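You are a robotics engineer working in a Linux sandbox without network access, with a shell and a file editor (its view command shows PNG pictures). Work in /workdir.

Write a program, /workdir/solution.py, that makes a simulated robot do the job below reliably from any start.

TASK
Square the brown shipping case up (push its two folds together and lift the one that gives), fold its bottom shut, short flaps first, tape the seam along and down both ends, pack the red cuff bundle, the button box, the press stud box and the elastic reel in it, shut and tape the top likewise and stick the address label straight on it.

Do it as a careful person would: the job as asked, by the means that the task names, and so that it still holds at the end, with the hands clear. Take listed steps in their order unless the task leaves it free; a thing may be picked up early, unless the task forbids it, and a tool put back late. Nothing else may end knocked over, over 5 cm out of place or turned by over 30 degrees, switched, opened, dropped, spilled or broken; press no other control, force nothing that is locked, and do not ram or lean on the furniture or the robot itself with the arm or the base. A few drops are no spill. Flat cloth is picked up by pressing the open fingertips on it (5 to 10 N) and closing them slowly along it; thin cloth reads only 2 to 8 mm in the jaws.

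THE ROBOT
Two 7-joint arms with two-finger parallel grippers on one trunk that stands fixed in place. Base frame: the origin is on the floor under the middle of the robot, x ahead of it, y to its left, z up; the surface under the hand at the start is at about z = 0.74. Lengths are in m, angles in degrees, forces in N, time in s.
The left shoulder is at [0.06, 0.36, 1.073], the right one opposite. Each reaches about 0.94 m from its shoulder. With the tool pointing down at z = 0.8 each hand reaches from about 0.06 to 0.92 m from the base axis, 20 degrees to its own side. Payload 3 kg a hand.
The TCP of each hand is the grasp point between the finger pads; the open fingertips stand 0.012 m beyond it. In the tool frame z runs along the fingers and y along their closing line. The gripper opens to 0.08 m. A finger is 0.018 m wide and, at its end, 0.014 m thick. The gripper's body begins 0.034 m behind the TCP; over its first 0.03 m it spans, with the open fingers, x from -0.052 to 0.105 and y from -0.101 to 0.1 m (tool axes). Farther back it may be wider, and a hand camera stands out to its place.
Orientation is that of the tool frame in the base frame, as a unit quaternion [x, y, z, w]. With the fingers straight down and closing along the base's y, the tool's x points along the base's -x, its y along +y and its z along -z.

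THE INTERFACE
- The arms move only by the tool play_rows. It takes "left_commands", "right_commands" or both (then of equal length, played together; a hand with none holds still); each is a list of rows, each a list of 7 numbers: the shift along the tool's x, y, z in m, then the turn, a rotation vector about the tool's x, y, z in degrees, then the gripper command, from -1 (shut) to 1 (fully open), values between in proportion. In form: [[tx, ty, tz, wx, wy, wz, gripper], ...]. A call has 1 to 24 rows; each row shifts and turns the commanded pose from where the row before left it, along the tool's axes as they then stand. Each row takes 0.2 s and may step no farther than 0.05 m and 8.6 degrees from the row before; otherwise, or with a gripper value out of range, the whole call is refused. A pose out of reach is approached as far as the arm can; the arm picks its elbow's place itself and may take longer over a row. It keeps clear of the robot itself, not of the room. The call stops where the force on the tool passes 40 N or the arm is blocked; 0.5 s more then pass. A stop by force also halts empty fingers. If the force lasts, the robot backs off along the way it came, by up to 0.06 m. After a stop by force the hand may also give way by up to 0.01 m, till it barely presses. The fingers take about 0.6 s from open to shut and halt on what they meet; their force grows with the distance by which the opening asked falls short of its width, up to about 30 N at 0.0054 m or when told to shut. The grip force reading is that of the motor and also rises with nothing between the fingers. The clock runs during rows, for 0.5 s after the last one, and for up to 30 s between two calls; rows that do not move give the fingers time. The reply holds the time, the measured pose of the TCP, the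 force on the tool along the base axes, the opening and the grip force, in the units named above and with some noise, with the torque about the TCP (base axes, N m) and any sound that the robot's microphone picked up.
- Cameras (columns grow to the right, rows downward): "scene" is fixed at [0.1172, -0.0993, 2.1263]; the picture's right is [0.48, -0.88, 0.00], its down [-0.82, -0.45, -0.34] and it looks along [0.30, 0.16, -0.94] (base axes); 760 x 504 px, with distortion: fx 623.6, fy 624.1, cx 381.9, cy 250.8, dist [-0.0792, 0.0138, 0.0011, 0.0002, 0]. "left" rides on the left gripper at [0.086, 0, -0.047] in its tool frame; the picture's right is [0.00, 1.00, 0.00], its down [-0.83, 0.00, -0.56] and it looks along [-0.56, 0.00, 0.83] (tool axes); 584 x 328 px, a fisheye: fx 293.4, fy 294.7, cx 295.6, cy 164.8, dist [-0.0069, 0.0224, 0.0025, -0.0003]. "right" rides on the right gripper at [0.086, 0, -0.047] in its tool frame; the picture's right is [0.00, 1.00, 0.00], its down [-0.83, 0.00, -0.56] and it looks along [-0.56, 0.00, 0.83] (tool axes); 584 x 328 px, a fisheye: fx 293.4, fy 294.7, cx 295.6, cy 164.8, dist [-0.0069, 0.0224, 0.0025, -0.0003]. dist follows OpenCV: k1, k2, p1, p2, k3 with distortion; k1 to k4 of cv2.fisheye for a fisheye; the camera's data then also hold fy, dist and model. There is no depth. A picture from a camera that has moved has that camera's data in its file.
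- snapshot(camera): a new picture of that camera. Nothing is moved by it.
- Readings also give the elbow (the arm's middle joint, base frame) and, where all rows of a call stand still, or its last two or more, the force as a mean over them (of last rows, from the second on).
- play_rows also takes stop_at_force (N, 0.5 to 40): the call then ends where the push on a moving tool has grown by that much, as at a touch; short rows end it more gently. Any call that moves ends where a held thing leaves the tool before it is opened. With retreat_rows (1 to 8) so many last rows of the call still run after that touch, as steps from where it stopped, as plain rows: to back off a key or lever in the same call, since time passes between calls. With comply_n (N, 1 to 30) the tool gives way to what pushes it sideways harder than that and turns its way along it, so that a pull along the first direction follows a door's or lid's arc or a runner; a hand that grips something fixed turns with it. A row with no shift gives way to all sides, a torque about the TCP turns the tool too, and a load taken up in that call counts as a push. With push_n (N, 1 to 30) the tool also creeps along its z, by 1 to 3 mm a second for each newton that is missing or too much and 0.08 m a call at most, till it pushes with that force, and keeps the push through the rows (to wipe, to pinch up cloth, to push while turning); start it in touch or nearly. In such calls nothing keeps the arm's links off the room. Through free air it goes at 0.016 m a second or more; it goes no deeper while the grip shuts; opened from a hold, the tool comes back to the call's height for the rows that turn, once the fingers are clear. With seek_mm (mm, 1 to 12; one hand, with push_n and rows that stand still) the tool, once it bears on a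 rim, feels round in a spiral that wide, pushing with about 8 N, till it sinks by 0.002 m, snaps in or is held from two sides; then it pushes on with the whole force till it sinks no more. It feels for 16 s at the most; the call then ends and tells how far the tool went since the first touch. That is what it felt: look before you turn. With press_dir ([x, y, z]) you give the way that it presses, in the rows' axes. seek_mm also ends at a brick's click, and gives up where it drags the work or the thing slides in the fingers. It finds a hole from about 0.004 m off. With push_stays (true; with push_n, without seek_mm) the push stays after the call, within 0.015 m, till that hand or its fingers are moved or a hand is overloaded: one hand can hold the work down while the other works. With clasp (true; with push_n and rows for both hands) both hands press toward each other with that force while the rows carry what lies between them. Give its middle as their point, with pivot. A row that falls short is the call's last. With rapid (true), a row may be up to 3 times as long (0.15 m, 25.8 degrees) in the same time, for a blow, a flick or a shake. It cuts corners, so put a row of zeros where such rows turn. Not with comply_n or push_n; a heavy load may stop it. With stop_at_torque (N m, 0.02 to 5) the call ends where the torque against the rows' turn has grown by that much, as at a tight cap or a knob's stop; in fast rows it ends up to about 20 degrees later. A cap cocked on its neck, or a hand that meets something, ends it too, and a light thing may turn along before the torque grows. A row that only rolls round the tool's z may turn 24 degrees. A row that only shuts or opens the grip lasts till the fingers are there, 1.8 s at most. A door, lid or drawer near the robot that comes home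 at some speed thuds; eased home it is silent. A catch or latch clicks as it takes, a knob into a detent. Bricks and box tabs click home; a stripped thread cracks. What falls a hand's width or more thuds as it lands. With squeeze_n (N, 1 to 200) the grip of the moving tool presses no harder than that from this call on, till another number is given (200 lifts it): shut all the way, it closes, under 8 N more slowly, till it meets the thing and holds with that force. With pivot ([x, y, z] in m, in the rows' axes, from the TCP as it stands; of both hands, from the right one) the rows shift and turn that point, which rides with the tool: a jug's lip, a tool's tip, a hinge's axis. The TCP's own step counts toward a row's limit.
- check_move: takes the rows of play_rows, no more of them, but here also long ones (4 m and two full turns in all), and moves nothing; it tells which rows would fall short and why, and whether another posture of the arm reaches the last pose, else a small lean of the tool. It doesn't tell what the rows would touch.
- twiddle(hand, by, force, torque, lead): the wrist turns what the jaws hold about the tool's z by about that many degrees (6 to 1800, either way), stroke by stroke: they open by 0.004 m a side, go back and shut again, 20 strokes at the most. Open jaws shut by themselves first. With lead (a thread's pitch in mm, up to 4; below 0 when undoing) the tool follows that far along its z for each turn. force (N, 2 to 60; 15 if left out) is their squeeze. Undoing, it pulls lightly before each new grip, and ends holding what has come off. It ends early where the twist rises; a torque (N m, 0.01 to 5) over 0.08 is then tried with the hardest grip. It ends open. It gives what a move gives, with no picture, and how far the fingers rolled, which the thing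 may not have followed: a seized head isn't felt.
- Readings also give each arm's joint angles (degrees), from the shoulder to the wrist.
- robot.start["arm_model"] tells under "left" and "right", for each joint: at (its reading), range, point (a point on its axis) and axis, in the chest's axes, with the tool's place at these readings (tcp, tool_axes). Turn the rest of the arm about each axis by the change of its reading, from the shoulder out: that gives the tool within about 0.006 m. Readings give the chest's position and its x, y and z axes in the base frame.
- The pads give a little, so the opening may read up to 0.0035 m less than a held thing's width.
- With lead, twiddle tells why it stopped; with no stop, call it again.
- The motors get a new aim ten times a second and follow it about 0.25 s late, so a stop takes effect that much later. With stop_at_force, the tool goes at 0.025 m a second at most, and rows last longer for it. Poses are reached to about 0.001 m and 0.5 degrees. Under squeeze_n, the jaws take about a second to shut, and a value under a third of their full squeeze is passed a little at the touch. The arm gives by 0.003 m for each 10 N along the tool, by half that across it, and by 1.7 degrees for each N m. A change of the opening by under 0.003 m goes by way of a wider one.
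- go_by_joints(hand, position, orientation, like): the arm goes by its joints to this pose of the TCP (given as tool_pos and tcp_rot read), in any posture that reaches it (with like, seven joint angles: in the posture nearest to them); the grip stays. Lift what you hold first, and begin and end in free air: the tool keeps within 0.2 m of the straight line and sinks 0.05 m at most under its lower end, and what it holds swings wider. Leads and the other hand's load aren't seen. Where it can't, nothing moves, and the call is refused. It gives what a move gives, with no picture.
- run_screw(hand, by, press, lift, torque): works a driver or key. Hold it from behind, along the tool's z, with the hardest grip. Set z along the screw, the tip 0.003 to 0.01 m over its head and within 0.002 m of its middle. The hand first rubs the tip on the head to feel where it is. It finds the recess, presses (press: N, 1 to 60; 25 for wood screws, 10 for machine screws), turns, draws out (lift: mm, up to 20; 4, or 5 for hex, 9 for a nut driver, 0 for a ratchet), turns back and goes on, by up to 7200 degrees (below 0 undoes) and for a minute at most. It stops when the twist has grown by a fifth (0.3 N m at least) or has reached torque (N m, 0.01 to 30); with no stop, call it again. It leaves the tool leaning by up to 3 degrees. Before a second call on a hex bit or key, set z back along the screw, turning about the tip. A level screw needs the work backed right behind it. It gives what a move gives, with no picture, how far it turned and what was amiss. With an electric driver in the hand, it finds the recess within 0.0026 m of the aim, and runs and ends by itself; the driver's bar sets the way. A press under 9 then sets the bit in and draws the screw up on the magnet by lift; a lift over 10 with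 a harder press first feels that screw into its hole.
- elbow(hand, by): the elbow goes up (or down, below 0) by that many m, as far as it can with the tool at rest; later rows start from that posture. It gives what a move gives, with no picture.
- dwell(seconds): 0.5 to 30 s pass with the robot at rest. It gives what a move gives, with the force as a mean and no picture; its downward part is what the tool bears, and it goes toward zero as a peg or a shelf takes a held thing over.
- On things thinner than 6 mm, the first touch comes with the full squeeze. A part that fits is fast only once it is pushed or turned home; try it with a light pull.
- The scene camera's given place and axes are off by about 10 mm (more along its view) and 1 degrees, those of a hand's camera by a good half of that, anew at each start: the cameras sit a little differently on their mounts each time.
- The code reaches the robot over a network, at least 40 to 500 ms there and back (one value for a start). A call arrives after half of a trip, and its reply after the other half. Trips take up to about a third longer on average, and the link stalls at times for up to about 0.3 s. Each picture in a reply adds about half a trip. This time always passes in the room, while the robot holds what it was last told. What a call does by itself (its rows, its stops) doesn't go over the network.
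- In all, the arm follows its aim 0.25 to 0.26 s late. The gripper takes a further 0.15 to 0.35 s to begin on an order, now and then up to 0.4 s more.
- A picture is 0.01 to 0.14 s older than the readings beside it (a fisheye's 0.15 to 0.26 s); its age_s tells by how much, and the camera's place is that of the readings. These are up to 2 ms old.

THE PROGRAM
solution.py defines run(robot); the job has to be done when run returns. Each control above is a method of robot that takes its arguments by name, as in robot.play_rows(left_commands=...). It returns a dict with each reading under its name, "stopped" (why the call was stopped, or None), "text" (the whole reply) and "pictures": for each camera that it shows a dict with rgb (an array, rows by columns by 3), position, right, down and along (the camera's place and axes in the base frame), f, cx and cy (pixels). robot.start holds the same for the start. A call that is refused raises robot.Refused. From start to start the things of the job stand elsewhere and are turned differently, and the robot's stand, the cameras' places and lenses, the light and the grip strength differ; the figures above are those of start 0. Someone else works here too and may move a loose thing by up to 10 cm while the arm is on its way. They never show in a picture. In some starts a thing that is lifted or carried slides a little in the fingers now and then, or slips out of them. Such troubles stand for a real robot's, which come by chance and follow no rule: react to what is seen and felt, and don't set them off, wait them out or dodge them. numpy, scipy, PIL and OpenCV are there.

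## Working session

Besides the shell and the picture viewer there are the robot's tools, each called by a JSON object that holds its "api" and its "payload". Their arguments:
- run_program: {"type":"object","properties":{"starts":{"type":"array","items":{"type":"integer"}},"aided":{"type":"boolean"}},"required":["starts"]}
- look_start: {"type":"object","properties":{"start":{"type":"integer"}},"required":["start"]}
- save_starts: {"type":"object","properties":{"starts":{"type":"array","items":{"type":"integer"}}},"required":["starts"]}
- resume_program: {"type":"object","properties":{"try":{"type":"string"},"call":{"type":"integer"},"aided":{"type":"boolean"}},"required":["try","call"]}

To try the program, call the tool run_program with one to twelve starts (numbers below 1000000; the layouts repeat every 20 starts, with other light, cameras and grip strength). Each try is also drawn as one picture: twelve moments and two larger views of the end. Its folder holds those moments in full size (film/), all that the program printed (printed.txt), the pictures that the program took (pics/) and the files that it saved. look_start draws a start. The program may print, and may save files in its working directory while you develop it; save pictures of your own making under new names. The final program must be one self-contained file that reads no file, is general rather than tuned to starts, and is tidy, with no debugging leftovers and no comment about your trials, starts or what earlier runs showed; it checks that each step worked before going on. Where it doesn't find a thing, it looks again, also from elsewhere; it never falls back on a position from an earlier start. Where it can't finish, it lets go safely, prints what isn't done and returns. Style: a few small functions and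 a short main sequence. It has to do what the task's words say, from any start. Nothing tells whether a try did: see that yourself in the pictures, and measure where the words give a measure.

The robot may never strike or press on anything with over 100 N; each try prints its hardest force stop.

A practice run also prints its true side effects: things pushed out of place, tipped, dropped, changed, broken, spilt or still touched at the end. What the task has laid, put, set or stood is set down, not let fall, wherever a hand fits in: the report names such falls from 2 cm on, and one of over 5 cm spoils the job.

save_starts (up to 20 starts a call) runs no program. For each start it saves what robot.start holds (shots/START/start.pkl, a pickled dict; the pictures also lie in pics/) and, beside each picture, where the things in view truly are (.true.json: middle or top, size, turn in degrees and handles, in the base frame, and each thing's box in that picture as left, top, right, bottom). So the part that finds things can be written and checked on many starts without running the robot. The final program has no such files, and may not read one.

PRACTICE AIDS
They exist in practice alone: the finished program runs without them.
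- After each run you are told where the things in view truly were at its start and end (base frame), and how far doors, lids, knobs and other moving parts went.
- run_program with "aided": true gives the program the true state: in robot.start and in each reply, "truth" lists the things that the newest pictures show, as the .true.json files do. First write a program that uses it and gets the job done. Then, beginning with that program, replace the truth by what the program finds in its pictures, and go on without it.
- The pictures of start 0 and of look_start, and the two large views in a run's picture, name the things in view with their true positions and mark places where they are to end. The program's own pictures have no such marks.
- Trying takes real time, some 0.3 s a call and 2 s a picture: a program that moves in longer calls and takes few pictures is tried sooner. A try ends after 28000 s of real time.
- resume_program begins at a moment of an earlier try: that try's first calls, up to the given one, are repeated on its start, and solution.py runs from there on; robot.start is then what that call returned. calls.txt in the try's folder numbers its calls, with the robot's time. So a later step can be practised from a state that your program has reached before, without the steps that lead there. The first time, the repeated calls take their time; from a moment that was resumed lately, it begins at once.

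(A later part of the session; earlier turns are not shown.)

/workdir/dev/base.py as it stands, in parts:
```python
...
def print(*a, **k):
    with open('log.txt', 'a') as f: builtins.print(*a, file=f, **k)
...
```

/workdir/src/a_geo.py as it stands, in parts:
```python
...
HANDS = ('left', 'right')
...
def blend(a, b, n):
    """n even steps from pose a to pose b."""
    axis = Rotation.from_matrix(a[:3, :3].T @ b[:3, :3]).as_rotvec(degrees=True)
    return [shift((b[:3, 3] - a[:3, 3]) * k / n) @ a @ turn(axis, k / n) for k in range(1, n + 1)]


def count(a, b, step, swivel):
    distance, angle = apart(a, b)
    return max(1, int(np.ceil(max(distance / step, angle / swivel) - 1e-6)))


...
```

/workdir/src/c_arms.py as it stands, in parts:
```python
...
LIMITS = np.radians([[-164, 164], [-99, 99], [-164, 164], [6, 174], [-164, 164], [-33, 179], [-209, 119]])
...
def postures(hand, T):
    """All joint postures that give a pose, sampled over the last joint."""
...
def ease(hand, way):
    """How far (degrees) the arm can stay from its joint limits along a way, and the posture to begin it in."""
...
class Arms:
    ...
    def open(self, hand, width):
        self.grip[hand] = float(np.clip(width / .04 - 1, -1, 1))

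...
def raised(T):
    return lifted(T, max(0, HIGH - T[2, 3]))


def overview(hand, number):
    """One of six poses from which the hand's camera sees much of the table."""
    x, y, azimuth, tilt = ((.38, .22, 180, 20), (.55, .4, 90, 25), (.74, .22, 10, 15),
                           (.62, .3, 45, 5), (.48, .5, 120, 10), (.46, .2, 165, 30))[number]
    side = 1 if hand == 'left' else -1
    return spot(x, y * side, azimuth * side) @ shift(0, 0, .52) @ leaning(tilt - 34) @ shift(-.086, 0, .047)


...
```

{"api": "run_program", "payload": {"starts": [40,41,42,43,55,46], "aided": true}}

```text
start 40: the program crashed; ended at 5 s after 4 calls; force stops 0; side effects: none; picture: runs/043_start40/film.png
truly, at the start (base frame, m): brown shipping case middle [0.533, 0.014, 0.742], turned -86.0 degrees; red cuff bundle middle [0.605, 0.292, 0.762], turned -173.0 degrees; brown shipping case inside top [0.488, 0.01, 0.818], turned -86.0 degrees; button box middle [0.593, 0.42, 0.762], turned -89.0 degrees; press stud box middle [0.509, 0.412, 0.764], turned -81.0 degrees; elastic reel middle [0.52, 0.277, 0.766], turned -175.0 degrees; address label middle [0.751, -0.3, 0.815], turned -90.0 degrees; brown shipping case back top flap middle [0.632, -0.13, 0.751], turned to 0.0 degrees (shut 90.0, open 0.0); brown shipping case back wall middle [0.543, -0.136, 0.751], turned to 178.0 degrees (shut 90.0, open 0.0); label feeder middle [0.777, -0.3, 0.777], turned -90.0 degrees; brown shipping case back bottom flap middle [0.454, -0.142, 0.751], turned to 0.0 degrees (shut 90.0, open 0.0); grey trims tray middle [0.558, 0.346, 0.748], turned -175.0 degrees; brown shipping case front top flap middle [0.621, 0.02, 0.742], turned to 0.0 degrees (shut 90.0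, open 0.0); brown shipping case left top flap middle [0.615, 0.055, 0.748], turned to 0.0 degrees (shut 90.0, open 0.0); brown shipping case left wall middle [0.53, 0.049, 0.748], turned to 2.0 degrees (shut 90.0, open 0.0); shipping case leaflet middle [0.857, 0.07, 0.873], turned -90.0 degrees
truly, at the end (base frame, m): brown shipping case middle [0.533, 0.014, 0.742], turned -86.0 degrees; red cuff bundle middle [0.605, 0.292, 0.762], turned -173.0 degrees; brown shipping case inside top [0.488, 0.01, 0.818], turned -86.0 degrees; button box middle [0.593, 0.42, 0.762], turned -89.0 degrees; press stud box middle [0.509, 0.412, 0.764], turned -81.0 degrees; elastic reel middle [0.52, 0.277, 0.766], turned -175.0 degrees; address label middle [0.751, -0.3, 0.815], turned -90.0 degrees; brown shipping case back top flap middle [0.632, -0.13, 0.751], turned to 0.0 degrees (shut 90.0, open 0.0); brown shipping case back wall middle [0.543, -0.136, 0.751], turned to 178.0 degrees (shut 90.0, open 0.0); label feeder middle [0.777, -0.3, 0.777], turned -90.0 degrees; brown shipping case back bottom flap middle [0.454, -0.142, 0.751], turned to 0.0 degrees (shut 90.0, open 0.0); brown shipping case front top flap middle [0.621, 0.02, 0.742], turned to 0.0 degrees (shut 90.0, open 0.0); brown shipping case left top flap middle [0.615, 0.055, 0.748], turned to 0.0 degrees (shut 90.0, open 0.0); shipping case leaflet middle [0.857, 0.07, 0.873], turned -90.0 degrees; brown shipping case left wall middle [0.53, 0.049, 0.748], turned to 2.0 degrees (shut 90.0, open 0.0); red tape gun middle [0.548, -0.464, 0.769], turned 0.0 degrees
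truly, parts that move: brown shipping case back top flap turns from 90 (shut) to 0 (open) degrees: 0 at the start, 0 to 0 on the way, 0 at the end; brown shipping case back wall turns from 90 (shut) to 0 (open) degrees: 178 at the start, 178 to 178 on the way, 178 at the end; brown shipping case back bottom flap turns from 90 (shut) to 0 (open) degrees: 0 at the start, 0 to 0 on the way, 0 at the end; brown shipping case front top flap turns from 90 (shut) to 0 (open) degrees: 0 at the start, 0 to 0 on the way, 0 at the end; brown shipping case left top flap turns from 90 (shut) to 0 (open) degrees: 0 at the start, 0 to 0 on the way, 0 at the end; brown shipping case left wall turns from 90 (shut) to 0 (open) degrees: 2 at the start, 2 to 2 on the way, 2 at the end
Traceback (most recent call last):
  File "solution.py", line 1283, in run
    robot.snapshot(camera='scene')
    ~~~~~~~~~~~~~~^^^^^^^^^^^^^^^^
  File "solution.py", line 1226, in call
    builtins.print(s.n, 'snap', kw['camera'], where[0], state(rep.get('truth')), file=o)
                                              ~~~~~^^^
IndexError: list index out of range

start 41: the program crashed; ended at 4 s after 4 calls; force stops 0; side effects: none; picture: runs/043_start41/film.png
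truly, at the start (base frame, m): brown shipping case middle [0.525, 0.005, 0.742], turned -76.0 degrees; red cuff bundle middle [0.641, 0.262, 0.762], turned -172.0 degrees; brown shipping case inside top [0.482, -0.006, 0.818], turned -76.0 degrees; button box middle [0.628, 0.389, 0.762], turned -88.0 degrees; press stud box middle [0.544, 0.381, 0.764], turned -80.0 degrees; elastic reel middle [0.556, 0.247, 0.766], turned -174.0 degrees; address label middle [0.794, -0.236, 0.815], turned -77.0 degrees; brown shipping case back wall middle [0.561, -0.141, 0.751], turned to 178.0 degrees (shut 90.0, open 0.0); brown shipping case back top flap middle [0.647, -0.119, 0.751], turned to 0.0 degrees (shut 90.0, open 0.0); brown shipping case back bottom flap middle [0.474, -0.162, 0.751], turned to 0.0 degrees (shut 90.0, open 0.0); label feeder middle [0.819, -0.23, 0.777], turned -77.0 degrees; grey trims tray middle [0.593, 0.315, 0.748], turned -174.0 degrees; red tape gun middle [0.569, -0.436, 0.769], turned 22.0 degrees; brown shipping case front top flap middle [0.611, 0.026, 0.742], turned to 0.0 degrees (shut 90.0, open 0.0); brown shipping case left top flap middle [0.599, 0.059, 0.748], turned to 0.0 degrees (shut 90.0, open 0.0); brown shipping case left wall middle [0.517, 0.039, 0.748], turned to 2.0 degrees (shut 90.0, open 0.0)
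truly, at the end (base frame, m): brown shipping case middle [0.525, 0.005, 0.742], turned -76.0 degrees; red cuff bundle middle [0.641, 0.262, 0.762], turned -172.0 degrees; brown shipping case inside top [0.482, -0.006, 0.818], turned -76.0 degrees; button box middle [0.628, 0.389, 0.762], turned -88.0 degrees; press stud box middle [0.544, 0.381, 0.764], turned -80.0 degrees; elastic reel middle [0.556, 0.247, 0.766], turned -174.0 degrees; address label middle [0.794, -0.236, 0.815], turned -77.0 degrees; brown shipping case back wall middle [0.561, -0.141, 0.751], turned to 178.0 degrees (shut 90.0, open 0.0); brown shipping case back top flap middle [0.647, -0.119, 0.751], turned to 0.0 degrees (shut 90.0, open 0.0); brown shipping case back bottom flap middle [0.474, -0.162, 0.751], turned to 0.0 degrees (shut 90.0, open 0.0); label feeder middle [0.819, -0.23, 0.777], turned -77.0 degrees; red tape gun middle [0.569, -0.436, 0.769], turned 22.0 degrees; brown shipping case front top flap middle [0.611, 0.026, 0.742], turned to 0.0 degrees (shut 90.0, open 0.0); brown shipping case left top flap middle [0.599, 0.059, 0.748], turned to 0.0 degrees (shut 90.0, open 0.0); brown shipping case left wall middle [0.517, 0.039, 0.748], turned to 2.0 degrees (shut 90.0, open 0.0)
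truly, parts that move: brown shipping case back wall turns from 90 (shut) to 0 (open) degrees: 178 at the start, 178 to 178 on the way, 178 at the end; brown shipping case back top flap turns from 90 (shut) to 0 (open) degrees: 0 at the start, 0 to 0 on the way, 0 at the end; brown shipping case back bottom flap turns from 90 (shut) to 0 (open) degrees: 0 at the start, 0 to 0 on the way, 0 at the end; brown shipping case front top flap turns from 90 (shut) to 0 (open) degrees: 0 at the start, 0 to 0 on the way, 0 at the end; brown shipping case left top flap turns from 90 (shut) to 0 (open) degrees: 0 at the start, 0 to 0 on the way, 0 at the end; brown shipping case left wall turns from 90 (shut) to 0 (open) degrees: 2 at the start, 2 to 2 on the way, 2 at the end
Traceback (most recent call last):
  File "solution.py", line 1283, in run
    robot.snapshot(camera='scene')
    ~~~~~~~~~~~~~~^^^^^^^^^^^^^^^^
  File "solution.py", line 1226, in call
    builtins.print(s.n, 'snap', kw['camera'], where[0], state(rep.get('truth')), file=o)
                                              ~~~~~^^^
IndexError: list index out of range

start 42: the program crashed; ended at 5 s after 4 calls; force stops 0; side effects: none; picture: runs/043_start42/film.png
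truly, at the start (base frame, m): brown shipping case middle [0.454, 0.087, 0.742], turned -54.0 degrees; red cuff bundle middle [0.48, 0.381, 0.762], turned 73.0 degrees; brown shipping case inside top [0.418, 0.061, 0.818], turned -54.0 degrees; button box middle [0.602, 0.34, 0.762], turned 157.0 degrees; press stud box middle [0.629, 0.421, 0.764], turned 165.0 degrees; elastic reel middle [0.501, 0.465, 0.766], turned 71.0 degrees; address label middle [0.713, -0.165, 0.815], turned -55.0 degrees; brown shipping case back wall middle [0.542, -0.034, 0.751], turned to 178.0 degrees (shut 90.0, open 0.0); brown shipping case back top flap middle [0.614, 0.018, 0.751], turned to 0.0 degrees (shut 90.0, open 0.0); brown shipping case back bottom flap middle [0.47, -0.086, 0.751], turned to 0.0 degrees (shut 90.0, open 0.0); brown shipping case left wall middle [0.433, 0.116, 0.748], turned to 2.0 degrees (shut 90.0, open 0.0); brown shipping case front top flap middle [0.526, 0.139, 0.742], turned to 0.0 degrees (shut 90.0, open 0.0); brown shipping case front bottom flap middle [0.382, 0.035, 0.742], turned to 0.0 degrees (shut 90.0, open 0.0); grey trims tray middle [0.549, 0.402, 0.748], turned 71.0 degrees; brown shipping case left top flap middle [0.502, 0.165, 0.748], turned to 0.0 degrees (shut 90.0, open 0.0); brown shipping case left bottom flap middle [0.365, 0.066, 0.748], turned to 0.0 degrees (shut 90.0, open 0.0)
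truly, at the end (base frame, m): brown shipping case middle [0.454, 0.087, 0.742], turned -54.0 degrees; red cuff bundle middle [0.48, 0.381, 0.762], turned 73.0 degrees; brown shipping case inside top [0.418, 0.061, 0.818], turned -54.0 degrees; button box middle [0.602, 0.34, 0.762], turned 157.0 degrees; press stud box middle [0.629, 0.421, 0.764], turned 165.0 degrees; elastic reel middle [0.501, 0.465, 0.766], turned 71.0 degrees; address label middle [0.713, -0.165, 0.815], turned -55.0 degrees; brown shipping case back wall middle [0.542, -0.034, 0.751], turned to 178.0 degrees (shut 90.0, open 0.0); brown shipping case back top flap middle [0.614, 0.018, 0.751], turned to 0.0 degrees (shut 90.0, open 0.0); brown shipping case back bottom flap middle [0.47, -0.086, 0.751], turned to 0.0 degrees (shut 90.0, open 0.0); brown shipping case left wall middle [0.433, 0.116, 0.748], turned to 2.0 degrees (shut 90.0, open 0.0); brown shipping case front top flap middle [0.526, 0.139, 0.742], turned to 0.0 degrees (shut 90.0, open 0.0); brown shipping case front bottom flap middle [0.382, 0.035, 0.742], turned to 0.0 degrees (shut 90.0, open 0.0); label feeder middle [0.734, -0.15, 0.777], turned -55.0 degrees; brown shipping case left top flap middle [0.502, 0.165, 0.748], turned to 0.0 degrees (shut 90.0, open 0.0); brown shipping case left bottom flap middle [0.365, 0.066, 0.748], turned to 0.0 degrees (shut 90.0, open 0.0)
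truly, parts that move: brown shipping case back wall turns from 90 (shut) to 0 (open) degrees: 178 at the start, 178 to 178 on the way, 178 at the end; brown shipping case back top flap turns from 90 (shut) to 0 (open) degrees: 0 at the start, 0 to 0 on the way, 0 at the end; brown shipping case back bottom flap turns from 90 (shut) to 0 (open) degrees: 0 at the start, 0 to 0 on the way, 0 at the end; brown shipping case left wall turns from 90 (shut) to 0 (open) degrees: 2 at the start, 2 to 2 on the way, 2 at the end; brown shipping case front top flap turns from 90 (shut) to 0 (open) degrees: 0 at the start, 0 to 0 on the way, 0 at the end; brown shipping case front bottom flap turns from 90 (shut) to 0 (open) degrees: 0 at the start, 0 to 0 on the way, 0 at the end; brown shipping case left top flap turns from 90 (shut) to 0 (open) degrees: 0 at the start, 0 to 0 on the way, 0 at the end; brown shipping case left bottom flap turns from 90 (shut) to 0 (open) degrees: 0 at the start, 0 to 0 on the way, 0 at the end
Traceback (most recent call last):
  File "solution.py", line 1283, in run
    robot.snapshot(camera='scene')
    ~~~~~~~~~~~~~~^^^^^^^^^^^^^^^^
  File "solution.py", line 1226, in call
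    builtins.print(s.n, 'snap', kw['camera'], where[0], state(rep.get('truth')), file=o)
                                              ~~~~~^^^
IndexError: list index out of range

start 43: the program crashed; ended at 7 s after 4 calls; force stops 0; side effects: none; picture: runs/043_start43/film.png
truly, at the start (base frame, m): brown shipping case middle [0.508, -0.087, 0.742], turned -72.0 degrees; red cuff bundle middle [0.684, 0.283, 0.762], turned -161.0 degrees; brown shipping case inside top [0.465, -0.1, 0.818], turned -72.0 degrees; button box middle [0.647, 0.406, 0.762], turned -77.0 degrees; press stud box middle [0.566, 0.382, 0.764], turned -69.0 degrees; elastic reel middle [0.603, 0.252, 0.766], turned -163.0 degrees; address label middle [0.853, -0.254, 0.815], turned -96.0 degrees; brown shipping case back wall middle [0.554, -0.229, 0.751], turned to 178.0 degrees (shut 90.0, open 0.0); grey trims tray middle [0.627, 0.327, 0.748], turned -163.0 degrees; brown shipping case back bottom flap middle [0.469, -0.256, 0.751], turned to 0.0 degrees (shut 90.0, open 0.0); brown shipping case back top flap middle [0.638, -0.202, 0.751], turned to 0.0 degrees (shut 90.0, open 0.0); brown shipping case front bottom flap middle [0.423, -0.114, 0.742], turned to 0.0 degrees (shut 90.0, open 0.0); brown shipping case left wall middle [0.497, -0.053, 0.748], turned to 2.0 degrees (shut 90.0, open 0.0); brown shipping case front top flap middle [0.592, -0.059, 0.742], turned to 0.0 degrees (shut 90.0, open 0.0); brown shipping case left bottom flap middle [0.416, -0.079, 0.748], turned to 0.0 degrees (shut 90.0, open 0.0); brown shipping case left top flap middle [0.578, -0.027, 0.748], turned to 0.0 degrees (shut 90.0, open 0.0)
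truly, at the end (base frame, m): brown shipping case middle [0.508, -0.087, 0.742], turned -72.0 degrees; red cuff bundle middle [0.684, 0.283, 0.762], turned -161.0 degrees; brown shipping case inside top [0.465, -0.1, 0.818], turned -72.0 degrees; button box middle [0.647, 0.406, 0.762], turned -77.0 degrees; press stud box middle [0.566, 0.382, 0.764], turned -69.0 degrees; elastic reel middle [0.603, 0.252, 0.766], turned -163.0 degrees; address label middle [0.853, -0.254, 0.815], turned -96.0 degrees; brown shipping case back wall middle [0.554, -0.229, 0.751], turned to 178.0 degrees (shut 90.0, open 0.0); brown shipping case back bottom flap middle [0.469, -0.256, 0.751], turned to 0.0 degrees (shut 90.0, open 0.0); brown shipping case back top flap middle [0.638, -0.202, 0.751], turned to 0.0 degrees (shut 90.0, open 0.0); brown shipping case left wall middle [0.497, -0.053, 0.748], turned to 2.0 degrees (shut 90.0, open 0.0); brown shipping case front bottom flap middle [0.423, -0.114, 0.742], turned to 0.0 degrees (shut 90.0, open 0.0); brown shipping case front top flap middle [0.592, -0.059, 0.742], turned to 0.0 degrees (shut 90.0, open 0.0); red tape gun middle [0.591, -0.441, 0.769], turned 9.0 degrees; brown shipping case left bottom flap middle [0.416, -0.079, 0.748], turned to 0.0 degrees (shut 90.0, open 0.0); brown shipping case left top flap middle [0.578, -0.027, 0.748], turned to 0.0 degrees (shut 90.0, open 0.0)
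truly, parts that move: brown shipping case back wall turns from 90 (shut) to 0 (open) degrees: 178 at the start, 178 to 178 on the way, 178 at the end; brown shipping case back bottom flap turns from 90 (shut) to 0 (open) degrees: 0 at the start, 0 to 0 on the way, 0 at the end; brown shipping case back top flap turns from 90 (shut) to 0 (open) degrees: 0 at the start, 0 to 0 on the way, 0 at the end; brown shipping case front bottom flap turns from 90 (shut) to 0 (open) degrees: 0 at the start, 0 to 0 on the way, 0 at the end; brown shipping case left wall turns from 90 (shut) to 0 (open) degrees: 2 at the start, 2 to 2 on the way, 2 at the end; brown shipping case front top flap turns from 90 (shut) to 0 (open) degrees: 0 at the start, 0 to 0 on the way, 0 at the end; brown shipping case left bottom flap turns from 90 (shut) to 0 (open) degrees: 0 at the start, 0 to 0 on the way, 0 at the end; brown shipping case left top flap turns from 90 (shut) to 0 (open) degrees: 0 at the start, 0 to 0 on the way, 0 at the end
Traceback (most recent call last):
  File "solution.py", line 1283, in run
    robot.snapshot(camera='scene')
    ~~~~~~~~~~~~~~^^^^^^^^^^^^^^^^
  File "solution.py", line 1226, in call
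    builtins.print(s.n, 'snap', kw['camera'], where[0], state(rep.get('truth')), file=o)
                                              ~~~~~^^^
IndexError: list index out of range

start 55: the program crashed; ended at 5 s after 4 calls; force stops 0; side effects: none; picture: runs/043_start55/film.png
truly, at the start (base frame, m): brown shipping case middle [0.522, 0.045, 0.742], turned -101.0 degrees; red cuff bundle middle [0.52, 0.424, 0.762], turned 75.0 degrees; brown shipping case inside top [0.478, 0.053, 0.818], turned -101.0 degrees; button box middle [0.642, 0.388, 0.762], turned 159.0 degrees; press stud box middle [0.666, 0.469, 0.764], turned 167.0 degrees; elastic reel middle [0.537, 0.509, 0.766], turned 73.0 degrees; address label middle [0.853, -0.194, 0.815], turned -78.0 degrees; brown shipping case back top flap middle [0.581, -0.119, 0.751], turned to 0.0 degrees (shut 90.0, open 0.0); brown shipping case front top flap middle [0.609, 0.029, 0.742], turned to 0.0 degrees (shut 90.0, open 0.0); brown shipping case left top flap middle [0.612, 0.064, 0.748], turned to 0.0 degrees (shut 90.0, open 0.0); brown shipping case back wall middle [0.494, -0.102, 0.751], turned to 178.0 degrees (shut 90.0, open 0.0); brown shipping case left wall middle [0.529, 0.08, 0.748], turned to 2.0 degrees (shut 90.0, open 0.0); grey trims tray middle [0.587, 0.448, 0.748], turned 73.0 degrees; brown shipping case back bottom flap middle [0.407, -0.086, 0.751], turned to 0.0 degrees (shut 90.0, open 0.0); brown shipping case front bottom flap middle [0.435, 0.062, 0.742], turned to 0.0 degrees (shut 90.0, open 0.0); brown shipping case left bottom flap middle [0.445, 0.095, 0.748], turned to 0.0 degrees (shut 90.0, open 0.0)
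truly, at the end (base frame, m): brown shipping case middle [0.522, 0.045, 0.742], turned -101.0 degrees; red cuff bundle middle [0.52, 0.424, 0.762], turned 75.0 degrees; brown shipping case inside top [0.478, 0.053, 0.818], turned -101.0 degrees; button box middle [0.642, 0.388, 0.762], turned 159.0 degrees; press stud box middle [0.666, 0.469, 0.764], turned 167.0 degrees; elastic reel middle [0.537, 0.509, 0.766], turned 73.0 degrees; address label middle [0.853, -0.194, 0.815], turned -78.0 degrees; brown shipping case back top flap middle [0.581, -0.119, 0.751], turned to 0.0 degrees (shut 90.0, open 0.0); brown shipping case front top flap middle [0.609, 0.029, 0.742], turned to 0.0 degrees (shut 90.0, open 0.0); brown shipping case left top flap middle [0.612, 0.064, 0.748], turned to 0.0 degrees (shut 90.0, open 0.0); brown shipping case back wall middle [0.494, -0.102, 0.751], turned to 178.0 degrees (shut 90.0, open 0.0); brown shipping case left wall middle [0.529, 0.08, 0.748], turned to 2.0 degrees (shut 90.0, open 0.0); brown shipping case back bottom flap middle [0.407, -0.086, 0.751], turned to 0.0 degrees (shut 90.0, open 0.0); brown shipping case left bottom flap middle [0.445, 0.095, 0.748], turned to 0.0 degrees (shut 90.0, open 0.0); brown shipping case front bottom flap middle [0.435, 0.062, 0.742], turned to 0.0 degrees (shut 90.0, open 0.0)
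truly, parts that move: brown shipping case back top flap turns from 90 (shut) to 0 (open) degrees: 0 at the start, 0 to 0 on the way, 0 at the end; brown shipping case front top flap turns from 90 (shut) to 0 (open) degrees: 0 at the start, 0 to 0 on the way, 0 at the end; brown shipping case left top flap turns from 90 (shut) to 0 (open) degrees: 0 at the start, 0 to 0 on the way, 0 at the end; brown shipping case back wall turns from 90 (shut) to 0 (open) degrees: 178 at the start, 178 to 178 on the way, 178 at the end; brown shipping case left wall turns from 90 (shut) to 0 (open) degrees: 2 at the start, 2 to 2 on the way, 2 at the end; brown shipping case back bottom flap turns from 90 (shut) to 0 (open) degrees: 0 at the start, 0 to 0 on the way, 0 at the end; brown shipping case front bottom flap turns from 90 (shut) to 0 (open) degrees: 0 at the start, 0 to 0 on the way, 0 at the end; brown shipping case left bottom flap turns from 90 (shut) to 0 (open) degrees: 0 at the start, 0 to 0 on the way, 0 at the end
Traceback (most recent call last):
  File "solution.py", line 1283, in run
    robot.snapshot(camera='scene')
    ~~~~~~~~~~~~~~^^^^^^^^^^^^^^^^
  File "solution.py", line 1226, in call
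    builtins.print(s.n, 'snap', kw['camera'], where[0], state(rep.get('truth')), file=o)
                                              ~~~~~^^^
IndexError: list index out of range

start 46: the program crashed; ended at 2 s after 3 calls; force stops 0; side effects: none; picture: runs/043_start46/film.png
truly, at the start (base frame, m): brown shipping case middle [0.48, 0.116, 0.742], turned -92.0 degrees; red cuff bundle middle [0.576, 0.482, 0.762], turned -53.0 degrees; brown shipping case inside top [0.435, 0.117, 0.818], turned -92.0 degrees; button box middle [0.472, 0.408, 0.762], turned 31.0 degrees; press stud box middle [0.521, 0.339, 0.764], turned 39.0 degrees; elastic reel middle [0.632, 0.416, 0.766], turned -55.0 degrees; address label middle [0.807, -0.216, 0.815], turned -89.0 degrees; brown shipping case back bottom flap middle [0.385, -0.031, 0.751], turned to 0.0 degrees (shut 90.0, open 0.0); brown shipping case back wall middle [0.474, -0.034, 0.751], turned to 178.0 degrees (shut 90.0, open 0.0); brown shipping case back top flap middle [0.563, -0.037, 0.751], turned to 0.0 degrees (shut 90.0, open 0.0); grey trims tray middle [0.553, 0.414, 0.748], turned -55.0 degrees; brown shipping case front bottom flap middle [0.391, 0.119, 0.742], turned to 0.0 degrees (shut 90.0, open 0.0); brown shipping case left bottom flap middle [0.396, 0.154, 0.748], turned to 0.0 degrees (shut 90.0, open 0.0); brown shipping case left wall middle [0.481, 0.151, 0.748], turned to 2.0 degrees (shut 90.0, open 0.0); brown shipping case front top flap middle [0.569, 0.112, 0.742], turned to 0.0 degrees (shut 90.0, open 0.0); brown shipping case left top flap middle [0.566, 0.148, 0.748], turned to 0.0 degrees (shut 90.0, open 0.0)
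truly, at the end (base frame, m): brown shipping case middle [0.48, 0.116, 0.742], turned -92.0 degrees; red cuff bundle middle [0.576, 0.482, 0.762], turned -53.0 degrees; brown shipping case inside top [0.435, 0.117, 0.818], turned -92.0 degrees; button box middle [0.472, 0.408, 0.762], turned 31.0 degrees; press stud box middle [0.521, 0.339, 0.764], turned 39.0 degrees; elastic reel middle [0.632, 0.416, 0.766], turned -55.0 degrees; address label middle [0.807, -0.216, 0.815], turned -89.0 degrees; brown shipping case back bottom flap middle [0.385, -0.031, 0.751], turned to 0.0 degrees (shut 90.0, open 0.0); brown shipping case back wall middle [0.474, -0.034, 0.751], turned to 178.0 degrees (shut 90.0, open 0.0); brown shipping case back top flap middle [0.563, -0.037, 0.751], turned to 0.0 degrees (shut 90.0, open 0.0); brown shipping case front bottom flap middle [0.391, 0.119, 0.742], turned to 0.0 degrees (shut 90.0, open 0.0); grey trims tray middle [0.553, 0.414, 0.748], turned -55.0 degrees; brown shipping case left bottom flap middle [0.396, 0.154, 0.748], turned to 0.0 degrees (shut 90.0, open 0.0); brown shipping case left wall middle [0.481, 0.151, 0.748], turned to 2.0 degrees (shut 90.0, open 0.0); brown shipping case front top flap middle [0.569, 0.112, 0.742], turned to 0.0 degrees (shut 90.0, open 0.0); brown shipping case left top flap middle [0.566, 0.148, 0.748], turned to 0.0 degrees (shut 90.0, open 0.0)
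truly, parts that move: brown shipping case back bottom flap turns from 90 (shut) to 0 (open) degrees: 0 at the start, 0 to 0 on the way, 0 at the end; brown shipping case back wall turns from 90 (shut) to 0 (open) degrees: 178 at the start, 178 to 178 on the way, 178 at the end; brown shipping case back top flap turns from 90 (shut) to 0 (open) degrees: 0 at the start, 0 to 0 on the way, 0 at the end; brown shipping case front bottom flap turns from 90 (shut) to 0 (open) degrees: 0 at the start, 0 to 0 on the way, 0 at the end; brown shipping case left bottom flap turns from 90 (shut) to 0 (open) degrees: 0 at the start, 0 to 0 on the way, 0 at the end; brown shipping case left wall turns from 90 (shut) to 0 (open) degrees: 2 at the start, 2 to 2 on the way, 2 at the end; brown shipping case front top flap turns from 90 (shut) to 0 (open) degrees: 0 at the start, 0 to 0 on the way, 0 at the end; brown shipping case left top flap turns from 90 (shut) to 0 (open) degrees: 0 at the start, 0 to 0 on the way, 0 at the end
Traceback (most recent call last):
  File "solution.py", line 1283, in run
    robot.snapshot(camera='scene')
    ~~~~~~~~~~~~~~^^^^^^^^^^^^^^^^
  File "solution.py", line 1226, in call
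    builtins.print(s.n, 'snap', kw['camera'], where[0], state(rep.get('truth')), file=o)
                                              ~~~~~^^^
IndexError: list index out of range
```

```bash
cd /workdir; for s in 40 46; do cat runs/043_start$s/log.txt runs/043_start$s/trace.txt; done; cat runs/043_start40/calls.txt; cat mock_a.txt mock_b.txt
```

```text
#0 find the things (call 0, t 0)
TROUBLE it found no way there; nothing moved call 3 ['survey:714', 'swing:460', 'call:1219', 'call:67', '_answer:53']
end 3 4.4 grip 0.0 0.0
#0 find the things (call 0, t 0)
1 1s rise:451<swing:455 l [0.555 0.336 1.11 ] F[0.1 0.5 0.5] T0.02 g0.0802 m49 r [ 0.637 -0.175  1.109] F[0.1 0.6 1. ] T0.02 g0.0799 m72
2 4s swing:460<survey:714 l [0.452 0.22  1.193] F[-0.2 -0.5 -1. ] T0.04 g0.0802 m28
TROUBLE it found no way there; nothing moved call 3 ['survey:714', 'swing:460', 'call:1219', 'call:67', '_answer:53']
end 3 4.4 grip 0.0 0.0
#0 find the things (call 0, t 0)
TROUBLE it found no way there; nothing moved call 2 ['survey:714', 'swing:460', 'call:1219', 'call:67', '_answer:53']
end 2 0.8 grip 0.0 0.1
#0 find the things (call 0, t 0)
1 1s rise:451<swing:455 l [0.387 0.386 1.111] F[ 0.3  0.3 -0.4] T0.02 g0.08 m23 r [ 0.407 -0.042  1.109] F[ 0.6  0.5 -0.4] T0.05 g0.08 m45
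TROUBLE it found no way there; nothing moved call 2 ['survey:714', 'swing:460', 'call:1219', 'call:67', '_answer:53']
end 2 0.8 grip 0.0 0.1
1 1.2 s play_rows
2 4.4 s go_by_joints
3 4.7 s snapshot
0 | open_ [0.0, 0.0]1 | stand (0.55,-0.08,-105)11 | make_ (0.55,-0.07,75)16 | tape (0.55,-0.08,-120)12 | turn_ (0.55,-0.08,0)11 (0.47,0.00,0)-20 (0.55,-0.08,0)11 | make_ (0.55,0.00,60)10 r-2 | pack 18016 | pack 18016 | pack 18016 | pack 30016 [l-12 pack] | tape (0.59,0.04,-150)11 | label (0.59,0.04,30)16 t 959 calls 377
Traceback (most recent call last):
  File "/workdir/t_mock.py", line 42, in <module>
    n=len(out); step(b,*a)
                ~~~~^^^^^^
  File "<string>", line 1178, in label
  File "/workdir/t_mock.py", line 37, in swing
    f(self,ways)
    ~^^^^^^^^^^^
  File "<string>", line 461, in swing
AttributeError: 'NoneType' object has no attribute 'tolist'
1 | open_ [0.0, 0.0]-4 | stand (0.51,-0.12,-105)10 | make_ (0.52,-0.11,75)16 | tape (0.51,-0.08,-120)11 | turn_ (0.51,-0.08,15)11 (0.51,-0.00,0)-26 (0.51,-0.08,15)11 | make_ (0.51,-0.08,-90)10 r-2 | pack 18016 | pack 18016 | pack 18016 | pack 33016 [l-19 pack] | tape (0.63,0.04,-180)8 | label (0.59,0.04,15)11 t 989 calls 387
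3 | open_ [-0.04, 0.12]-2 | stand (0.60,-0.08,-105)10 | make_ (0.60,-0.07,-105)16 | sprea UNREACH right spread<module> | fold UNREACH right riseswing | fold UNREACH right fold<module> UNREACH right fold<module> | tape (0.60,-0.08,-135)11 | turn_ (0.56,-0.08,15)11 (0.52,0.00,0)-26 (0.56,-0.08,15)11 | make_ (0.52,-0.08,0)11 r-1 | <lamb UNREACH right riseswing | pack 18016 | pack 18016 | pack 18016 | pack 33016 | tape (0.64,0.04,-180)10 | label (0.64,0.04,30)11 t 1000 calls 395
5 | open_ [0.04, 0.02]-14 | stand (0.46,-0.14,-105)5 [r4 stand_case] | make_ (0.50,-0.14,-90)11 r-1 | tape (0.50,-0.14,-135)11 | turn_ (0.54,-0.06,-15)9 (0.46,-0.02,0)-20 (0.54,-0.06,-15)9 | make_ (0.46,-0.06,-90)2 r-2 | pack 013 | pack 016 | pack 18016 | pack 30016 | tape (0.50,-0.18,-135)2 | label (0.50,-0.14,60)11 t 1020 calls 404
```

```bash
cd /workdir; grep -n "def swing" -A28 dev/base.py; grep -n "def best_postures" -A25 dev/ik.py; cat > /tmp/t1.py <<'E'
import glob
exec(''.join(open(f).read() for f in sorted(glob.glob('/workdir/src/*.py')) if 'z_dev' not in f))
np.set_printoptions(precision=0,suppress=True,linewidth=170)
for h in HANDS:
    w=[overview(h,k) for k in (0,1,2)]
    print(h,ease(h,[raised(w[0]),*w]))
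    for T in w: print(ease(h,[T]))
E
python3 /tmp/t1.py
```

```text
84:    def swing(s, h, way):
85-        m, Q = best_postures(h, way); print('   swing', h[0], round(m), None if Q is None else np.degrees(Q[0]).round())
86-        return s.joints(h, *way[0][:2], like=None if Q is None else np.degrees(Q[0]))
87-    def snap(s, cam):
88-        return s.take(s.r.snapshot(camera=cam))['pictures'][cam]
89-    def look(s, h, target, along, dist, down_hint):
90-        """put the hand camera at target - along*dist"""
91-        along = unit(along)
92-        C = frame(along, y=down_hint)  # x=right,y=down,z=along
93-        Ct = np.column_stack([[0, 1, 0], unit([-0.829, 0, -0.559]), unit([-0.559, 0, 0.829])])
94-        R = C @ Ct.T
95-        p = np.asarray(target) - along * dist - R @ A(0.086, 0, -0.047)
96-        return p, R
97-import builtins
98-_log = []
99-def print(*a, **k):
100-    with open('log.txt', 'a') as f: builtins.print(*a, file=f, **k)
101-def tr(b, cam='scene', tag=''):
102-    b.truth = {}
103-    b.snap(cam)
104-    s = ''
105-    for n, t in b.truth.items():
106-        if n == 'brown shipping case': s += f" case {t['centre']} yaw {t['yaw']} tilt {t['tilt']};"
107-        elif 'now' in t and (abs(t['now']) > 1.5 and 'wall' not in n or 'wall' in n and 'w=' not in s): s += ' ' + ''.join(w[0] if w not in ('back','bottom') else w[:2] for w in n.split()[3:]) + f"={t['now']:g}"
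108-    print(tag, s)
109-
110-def gunpose(roller, d, lean):
111-    gx = -(UP * np.cos(np.radians(lean)) + d * np.sin(np.radians(lean))); gz = np.cross(UP, d)
112-    return np.asarray(roller, float), np.column_stack([gx, np.cross(gz, gx), gz])
32:def best_postures(h, way):
33-    """The postures along a way that stay farthest from the joint limits, and that margin in degrees."""
34-    way = [way[0]] + [P for a, b in zip(way, way[1:]) for P in between(a, b, .03, 8)]
35-    Qs = [postures(h, *P[:2]) for P in way]
36-    if not all(len(Q) for Q in Qs): return -99, None
37-    worth = lambda Q: np.minimum(margin(Q), 30) - 6 * np.abs(Q[:, 2])
38-    value, links = worth(Qs[-1]), []
39-    for Q, nxt in zip(Qs[-2::-1], Qs[:0:-1]):
40-        jump = np.abs(Q[:, None] - nxt[None])[..., [1, 3, 4, 5, 6]].max(2)
41-        V = np.where(jump < .45, value - .2 * jump, -99)
42-        links.append(V.argmax(1)); value = np.minimum(V.max(1), worth(Q))
43-    i = value.argmax(); best = value[i]; track = [Qs[0][i]]
44-    for Q, link in zip(Qs[1:], links[::-1]):
45-        i = link[i]; track.append(Q[i])
46-    track = np.array(track)
47-    return (margin(track).min() if best > -90 else -99), track
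left (np.float64(21.360096652977603), array([-84., -70.,  55., 111.,  49., 124., -32.]))
(np.float64(29.392992738045265), array([ 11., -17.,   6., 117.,   6.,  94.,  16.]))
(np.float64(29.693729496868862), array([ 11., -12.,  -3., 113., -10.,  80., -80.]))
(np.float64(29.578664228530894), array([  12.,    3.,    4.,  103.,  -10.,   57., -150.]))
right (np.float64(21.36009665297758), array([-84., -70.,  55., 111.,  49., 124., -32.]))
(np.float64(29.39299273804526), array([ 11., -17.,   6., 117.,   6.,  94.,  16.]))
(np.float64(29.693729496868862), array([ 11., -12.,  -3., 113., -10.,  80., -80.]))
(np.float64(29.578664228530926), array([  12.,    3.,    4.,  103.,  -10.,   57., -150.]))
```

```bash
cd /workdir; cat >> /tmp/t1.py <<'E'
h='right'; way=[overview(h,k) for k in (0,1,2)]
way = way[:1] + [T for a, b in zip(way, way[1:]) for T in blend(a, b, count(a, b, .06, 15))]
for T in way:
    Q=postures(h,T); worth = np.minimum(np.degrees(np.minimum(Q - LIMITS[:, 0], LIMITS[:, 1] - Q).min(1)), 30) - 6 * abs(Q[:, 2])
    o=np.argsort(-worth)[:3]; print(len(Q),worth[o],*np.degrees(Q[o]))
E
python3 /tmp/t1.py; cat mock_b.txt | tail -n +4
```

```text
left (np.float64(21.360096652977603), array([-84., -70.,  55., 111.,  49., 124., -32.]))
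(np.float64(29.392992738045265), array([ 11., -17.,   6., 117.,   6.,  94.,  16.]))
(np.float64(29.693729496868862), array([ 11., -12.,  -3., 113., -10.,  80., -80.]))
(np.float64(29.578664228530894), array([  12.,    3.,    4.,  103.,  -10.,   57., -150.]))
right (np.float64(21.36009665297758), array([-84., -70.,  55., 111.,  49., 124., -32.]))
(np.float64(29.39299273804526), array([ 11., -17.,   6., 117.,   6.,  94.,  16.]))
(np.float64(29.693729496868862), array([ 11., -12.,  -3., 113., -10.,  80., -80.]))
(np.float64(29.578664228530926), array([  12.,    3.,    4.,  103.,  -10.,   57., -150.]))
180 [29. 29. 28.] [ 11. -17.   6. 117.   6.  94.  16.] [ 28. -17.  -9. 117.   2.  93.  19.] [ -5. -18.  19. 117.   9.  94.  12.]
180 [29. 29. 28.] [ 23. -16.  -5. 115.   0.  94.   5.] [  4. -16.  11. 115.   4.  94.   1.] [ 40. -17. -20. 115.  -3.  94.   8.]
180 [30. 28. 28.] [ 17. -14.  -1. 114.  -2.  93. -10.] [ -3. -15.  16. 114.   2.  93. -14.] [ 36. -15. -18. 114.  -5.  93.  -6.]
156 [30. 28. 28.] [ 10. -14.   3. 113.  -3.  92. -25.] [ 31. -14. -15. 113.  -7.  92. -21.] [-10. -15.  21. 113.   0.  91. -28.]
136 [29. 29. 27.] [  4. -13.   8. 113.  -4.  89. -39.] [ 26. -13. -11. 113.  -8.  90. -36.] [-16. -15.  26. 113.  -1.  89. -43.]
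120 [29. 29. 27.] [ 20. -13.  -8. 113.  -9.  87. -51.] [ -2. -13.  12. 113.  -5.  86. -54.] [ 41. -14. -26. 113. -13.  88. -47.]
110 [30. 28. 27.] [ 15. -12.  -5. 113. -10.  84. -65.] [ -8. -13.  16. 113.  -5.  83. -69.] [ 37. -14. -24. 113. -14.  85. -62.]
104 [30. 28. 28.] [ 11. -12.  -3. 113. -10.  80. -80.] [-12. -13.  18. 113.  -5.  80. -84.] [ 34. -13. -23. 113. -14.  81. -76.]
102 [30. 28. 27.] [  8. -10.   2. 112. -10.  77. -91.] [ 35. -11. -23. 112. -15.  78. -87.] [-18. -11.  26. 112.  -6.  76. -95.]
94 [29. 27. 26.] [   6.   -8.    6.  111.  -11.   73. -102.] [ 40.  -9. -26. 110. -16.  74. -98.] [ -25.  -10.   34.  111.   -6.   72. -106.]
86 [29. 26. 26.] [   7.   -6.    6.  109.  -12.   69. -113.] [  51.   -7.  -36.  109.  -17.   70. -109.] [ -32.   -8.   42.  110.   -7.   68. -117.]
76 [29. 24. 24.] [  20.   -3.   -5.  108.  -13.   65. -124.] [ -41.   -5.   53.  108.   -7.   64. -128.] [  74.   -6.  -58.  108.  -18.   66. -121.]
44 [22. 22. 22.] [ -90.  -55.   74.  103.   52.   78. -176.] [ -87.  -47.   77.  103.   44.   73. -172.] [ -65.   -3.   79.  106.   -8.   60. -139.]
44 [30. 24. 23.] [  12.    3.    4.  103.  -10.   57. -150.] [  74.    5.  -60.  104.   -4.   57. -154.] [ -44.    5.   62.  103.  -16.   58. -146.]
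Traceback (most recent call last):
  File "/workdir/t_mock.py", line 42, in <module>
    n=len(out); step(b,*a)
                ~~~~^^^^^^
  File "<string>", line 1018, in turn_over
  File "<string>", line 759, in find_case
  File "/workdir/t_mock.py", line 37, in swing
    f(self,ways)
    ~^^^^^^^^^^^
  File "<string>", line 461, in swing
AttributeError: 'NoneType' object has no attribute 'tolist'
```

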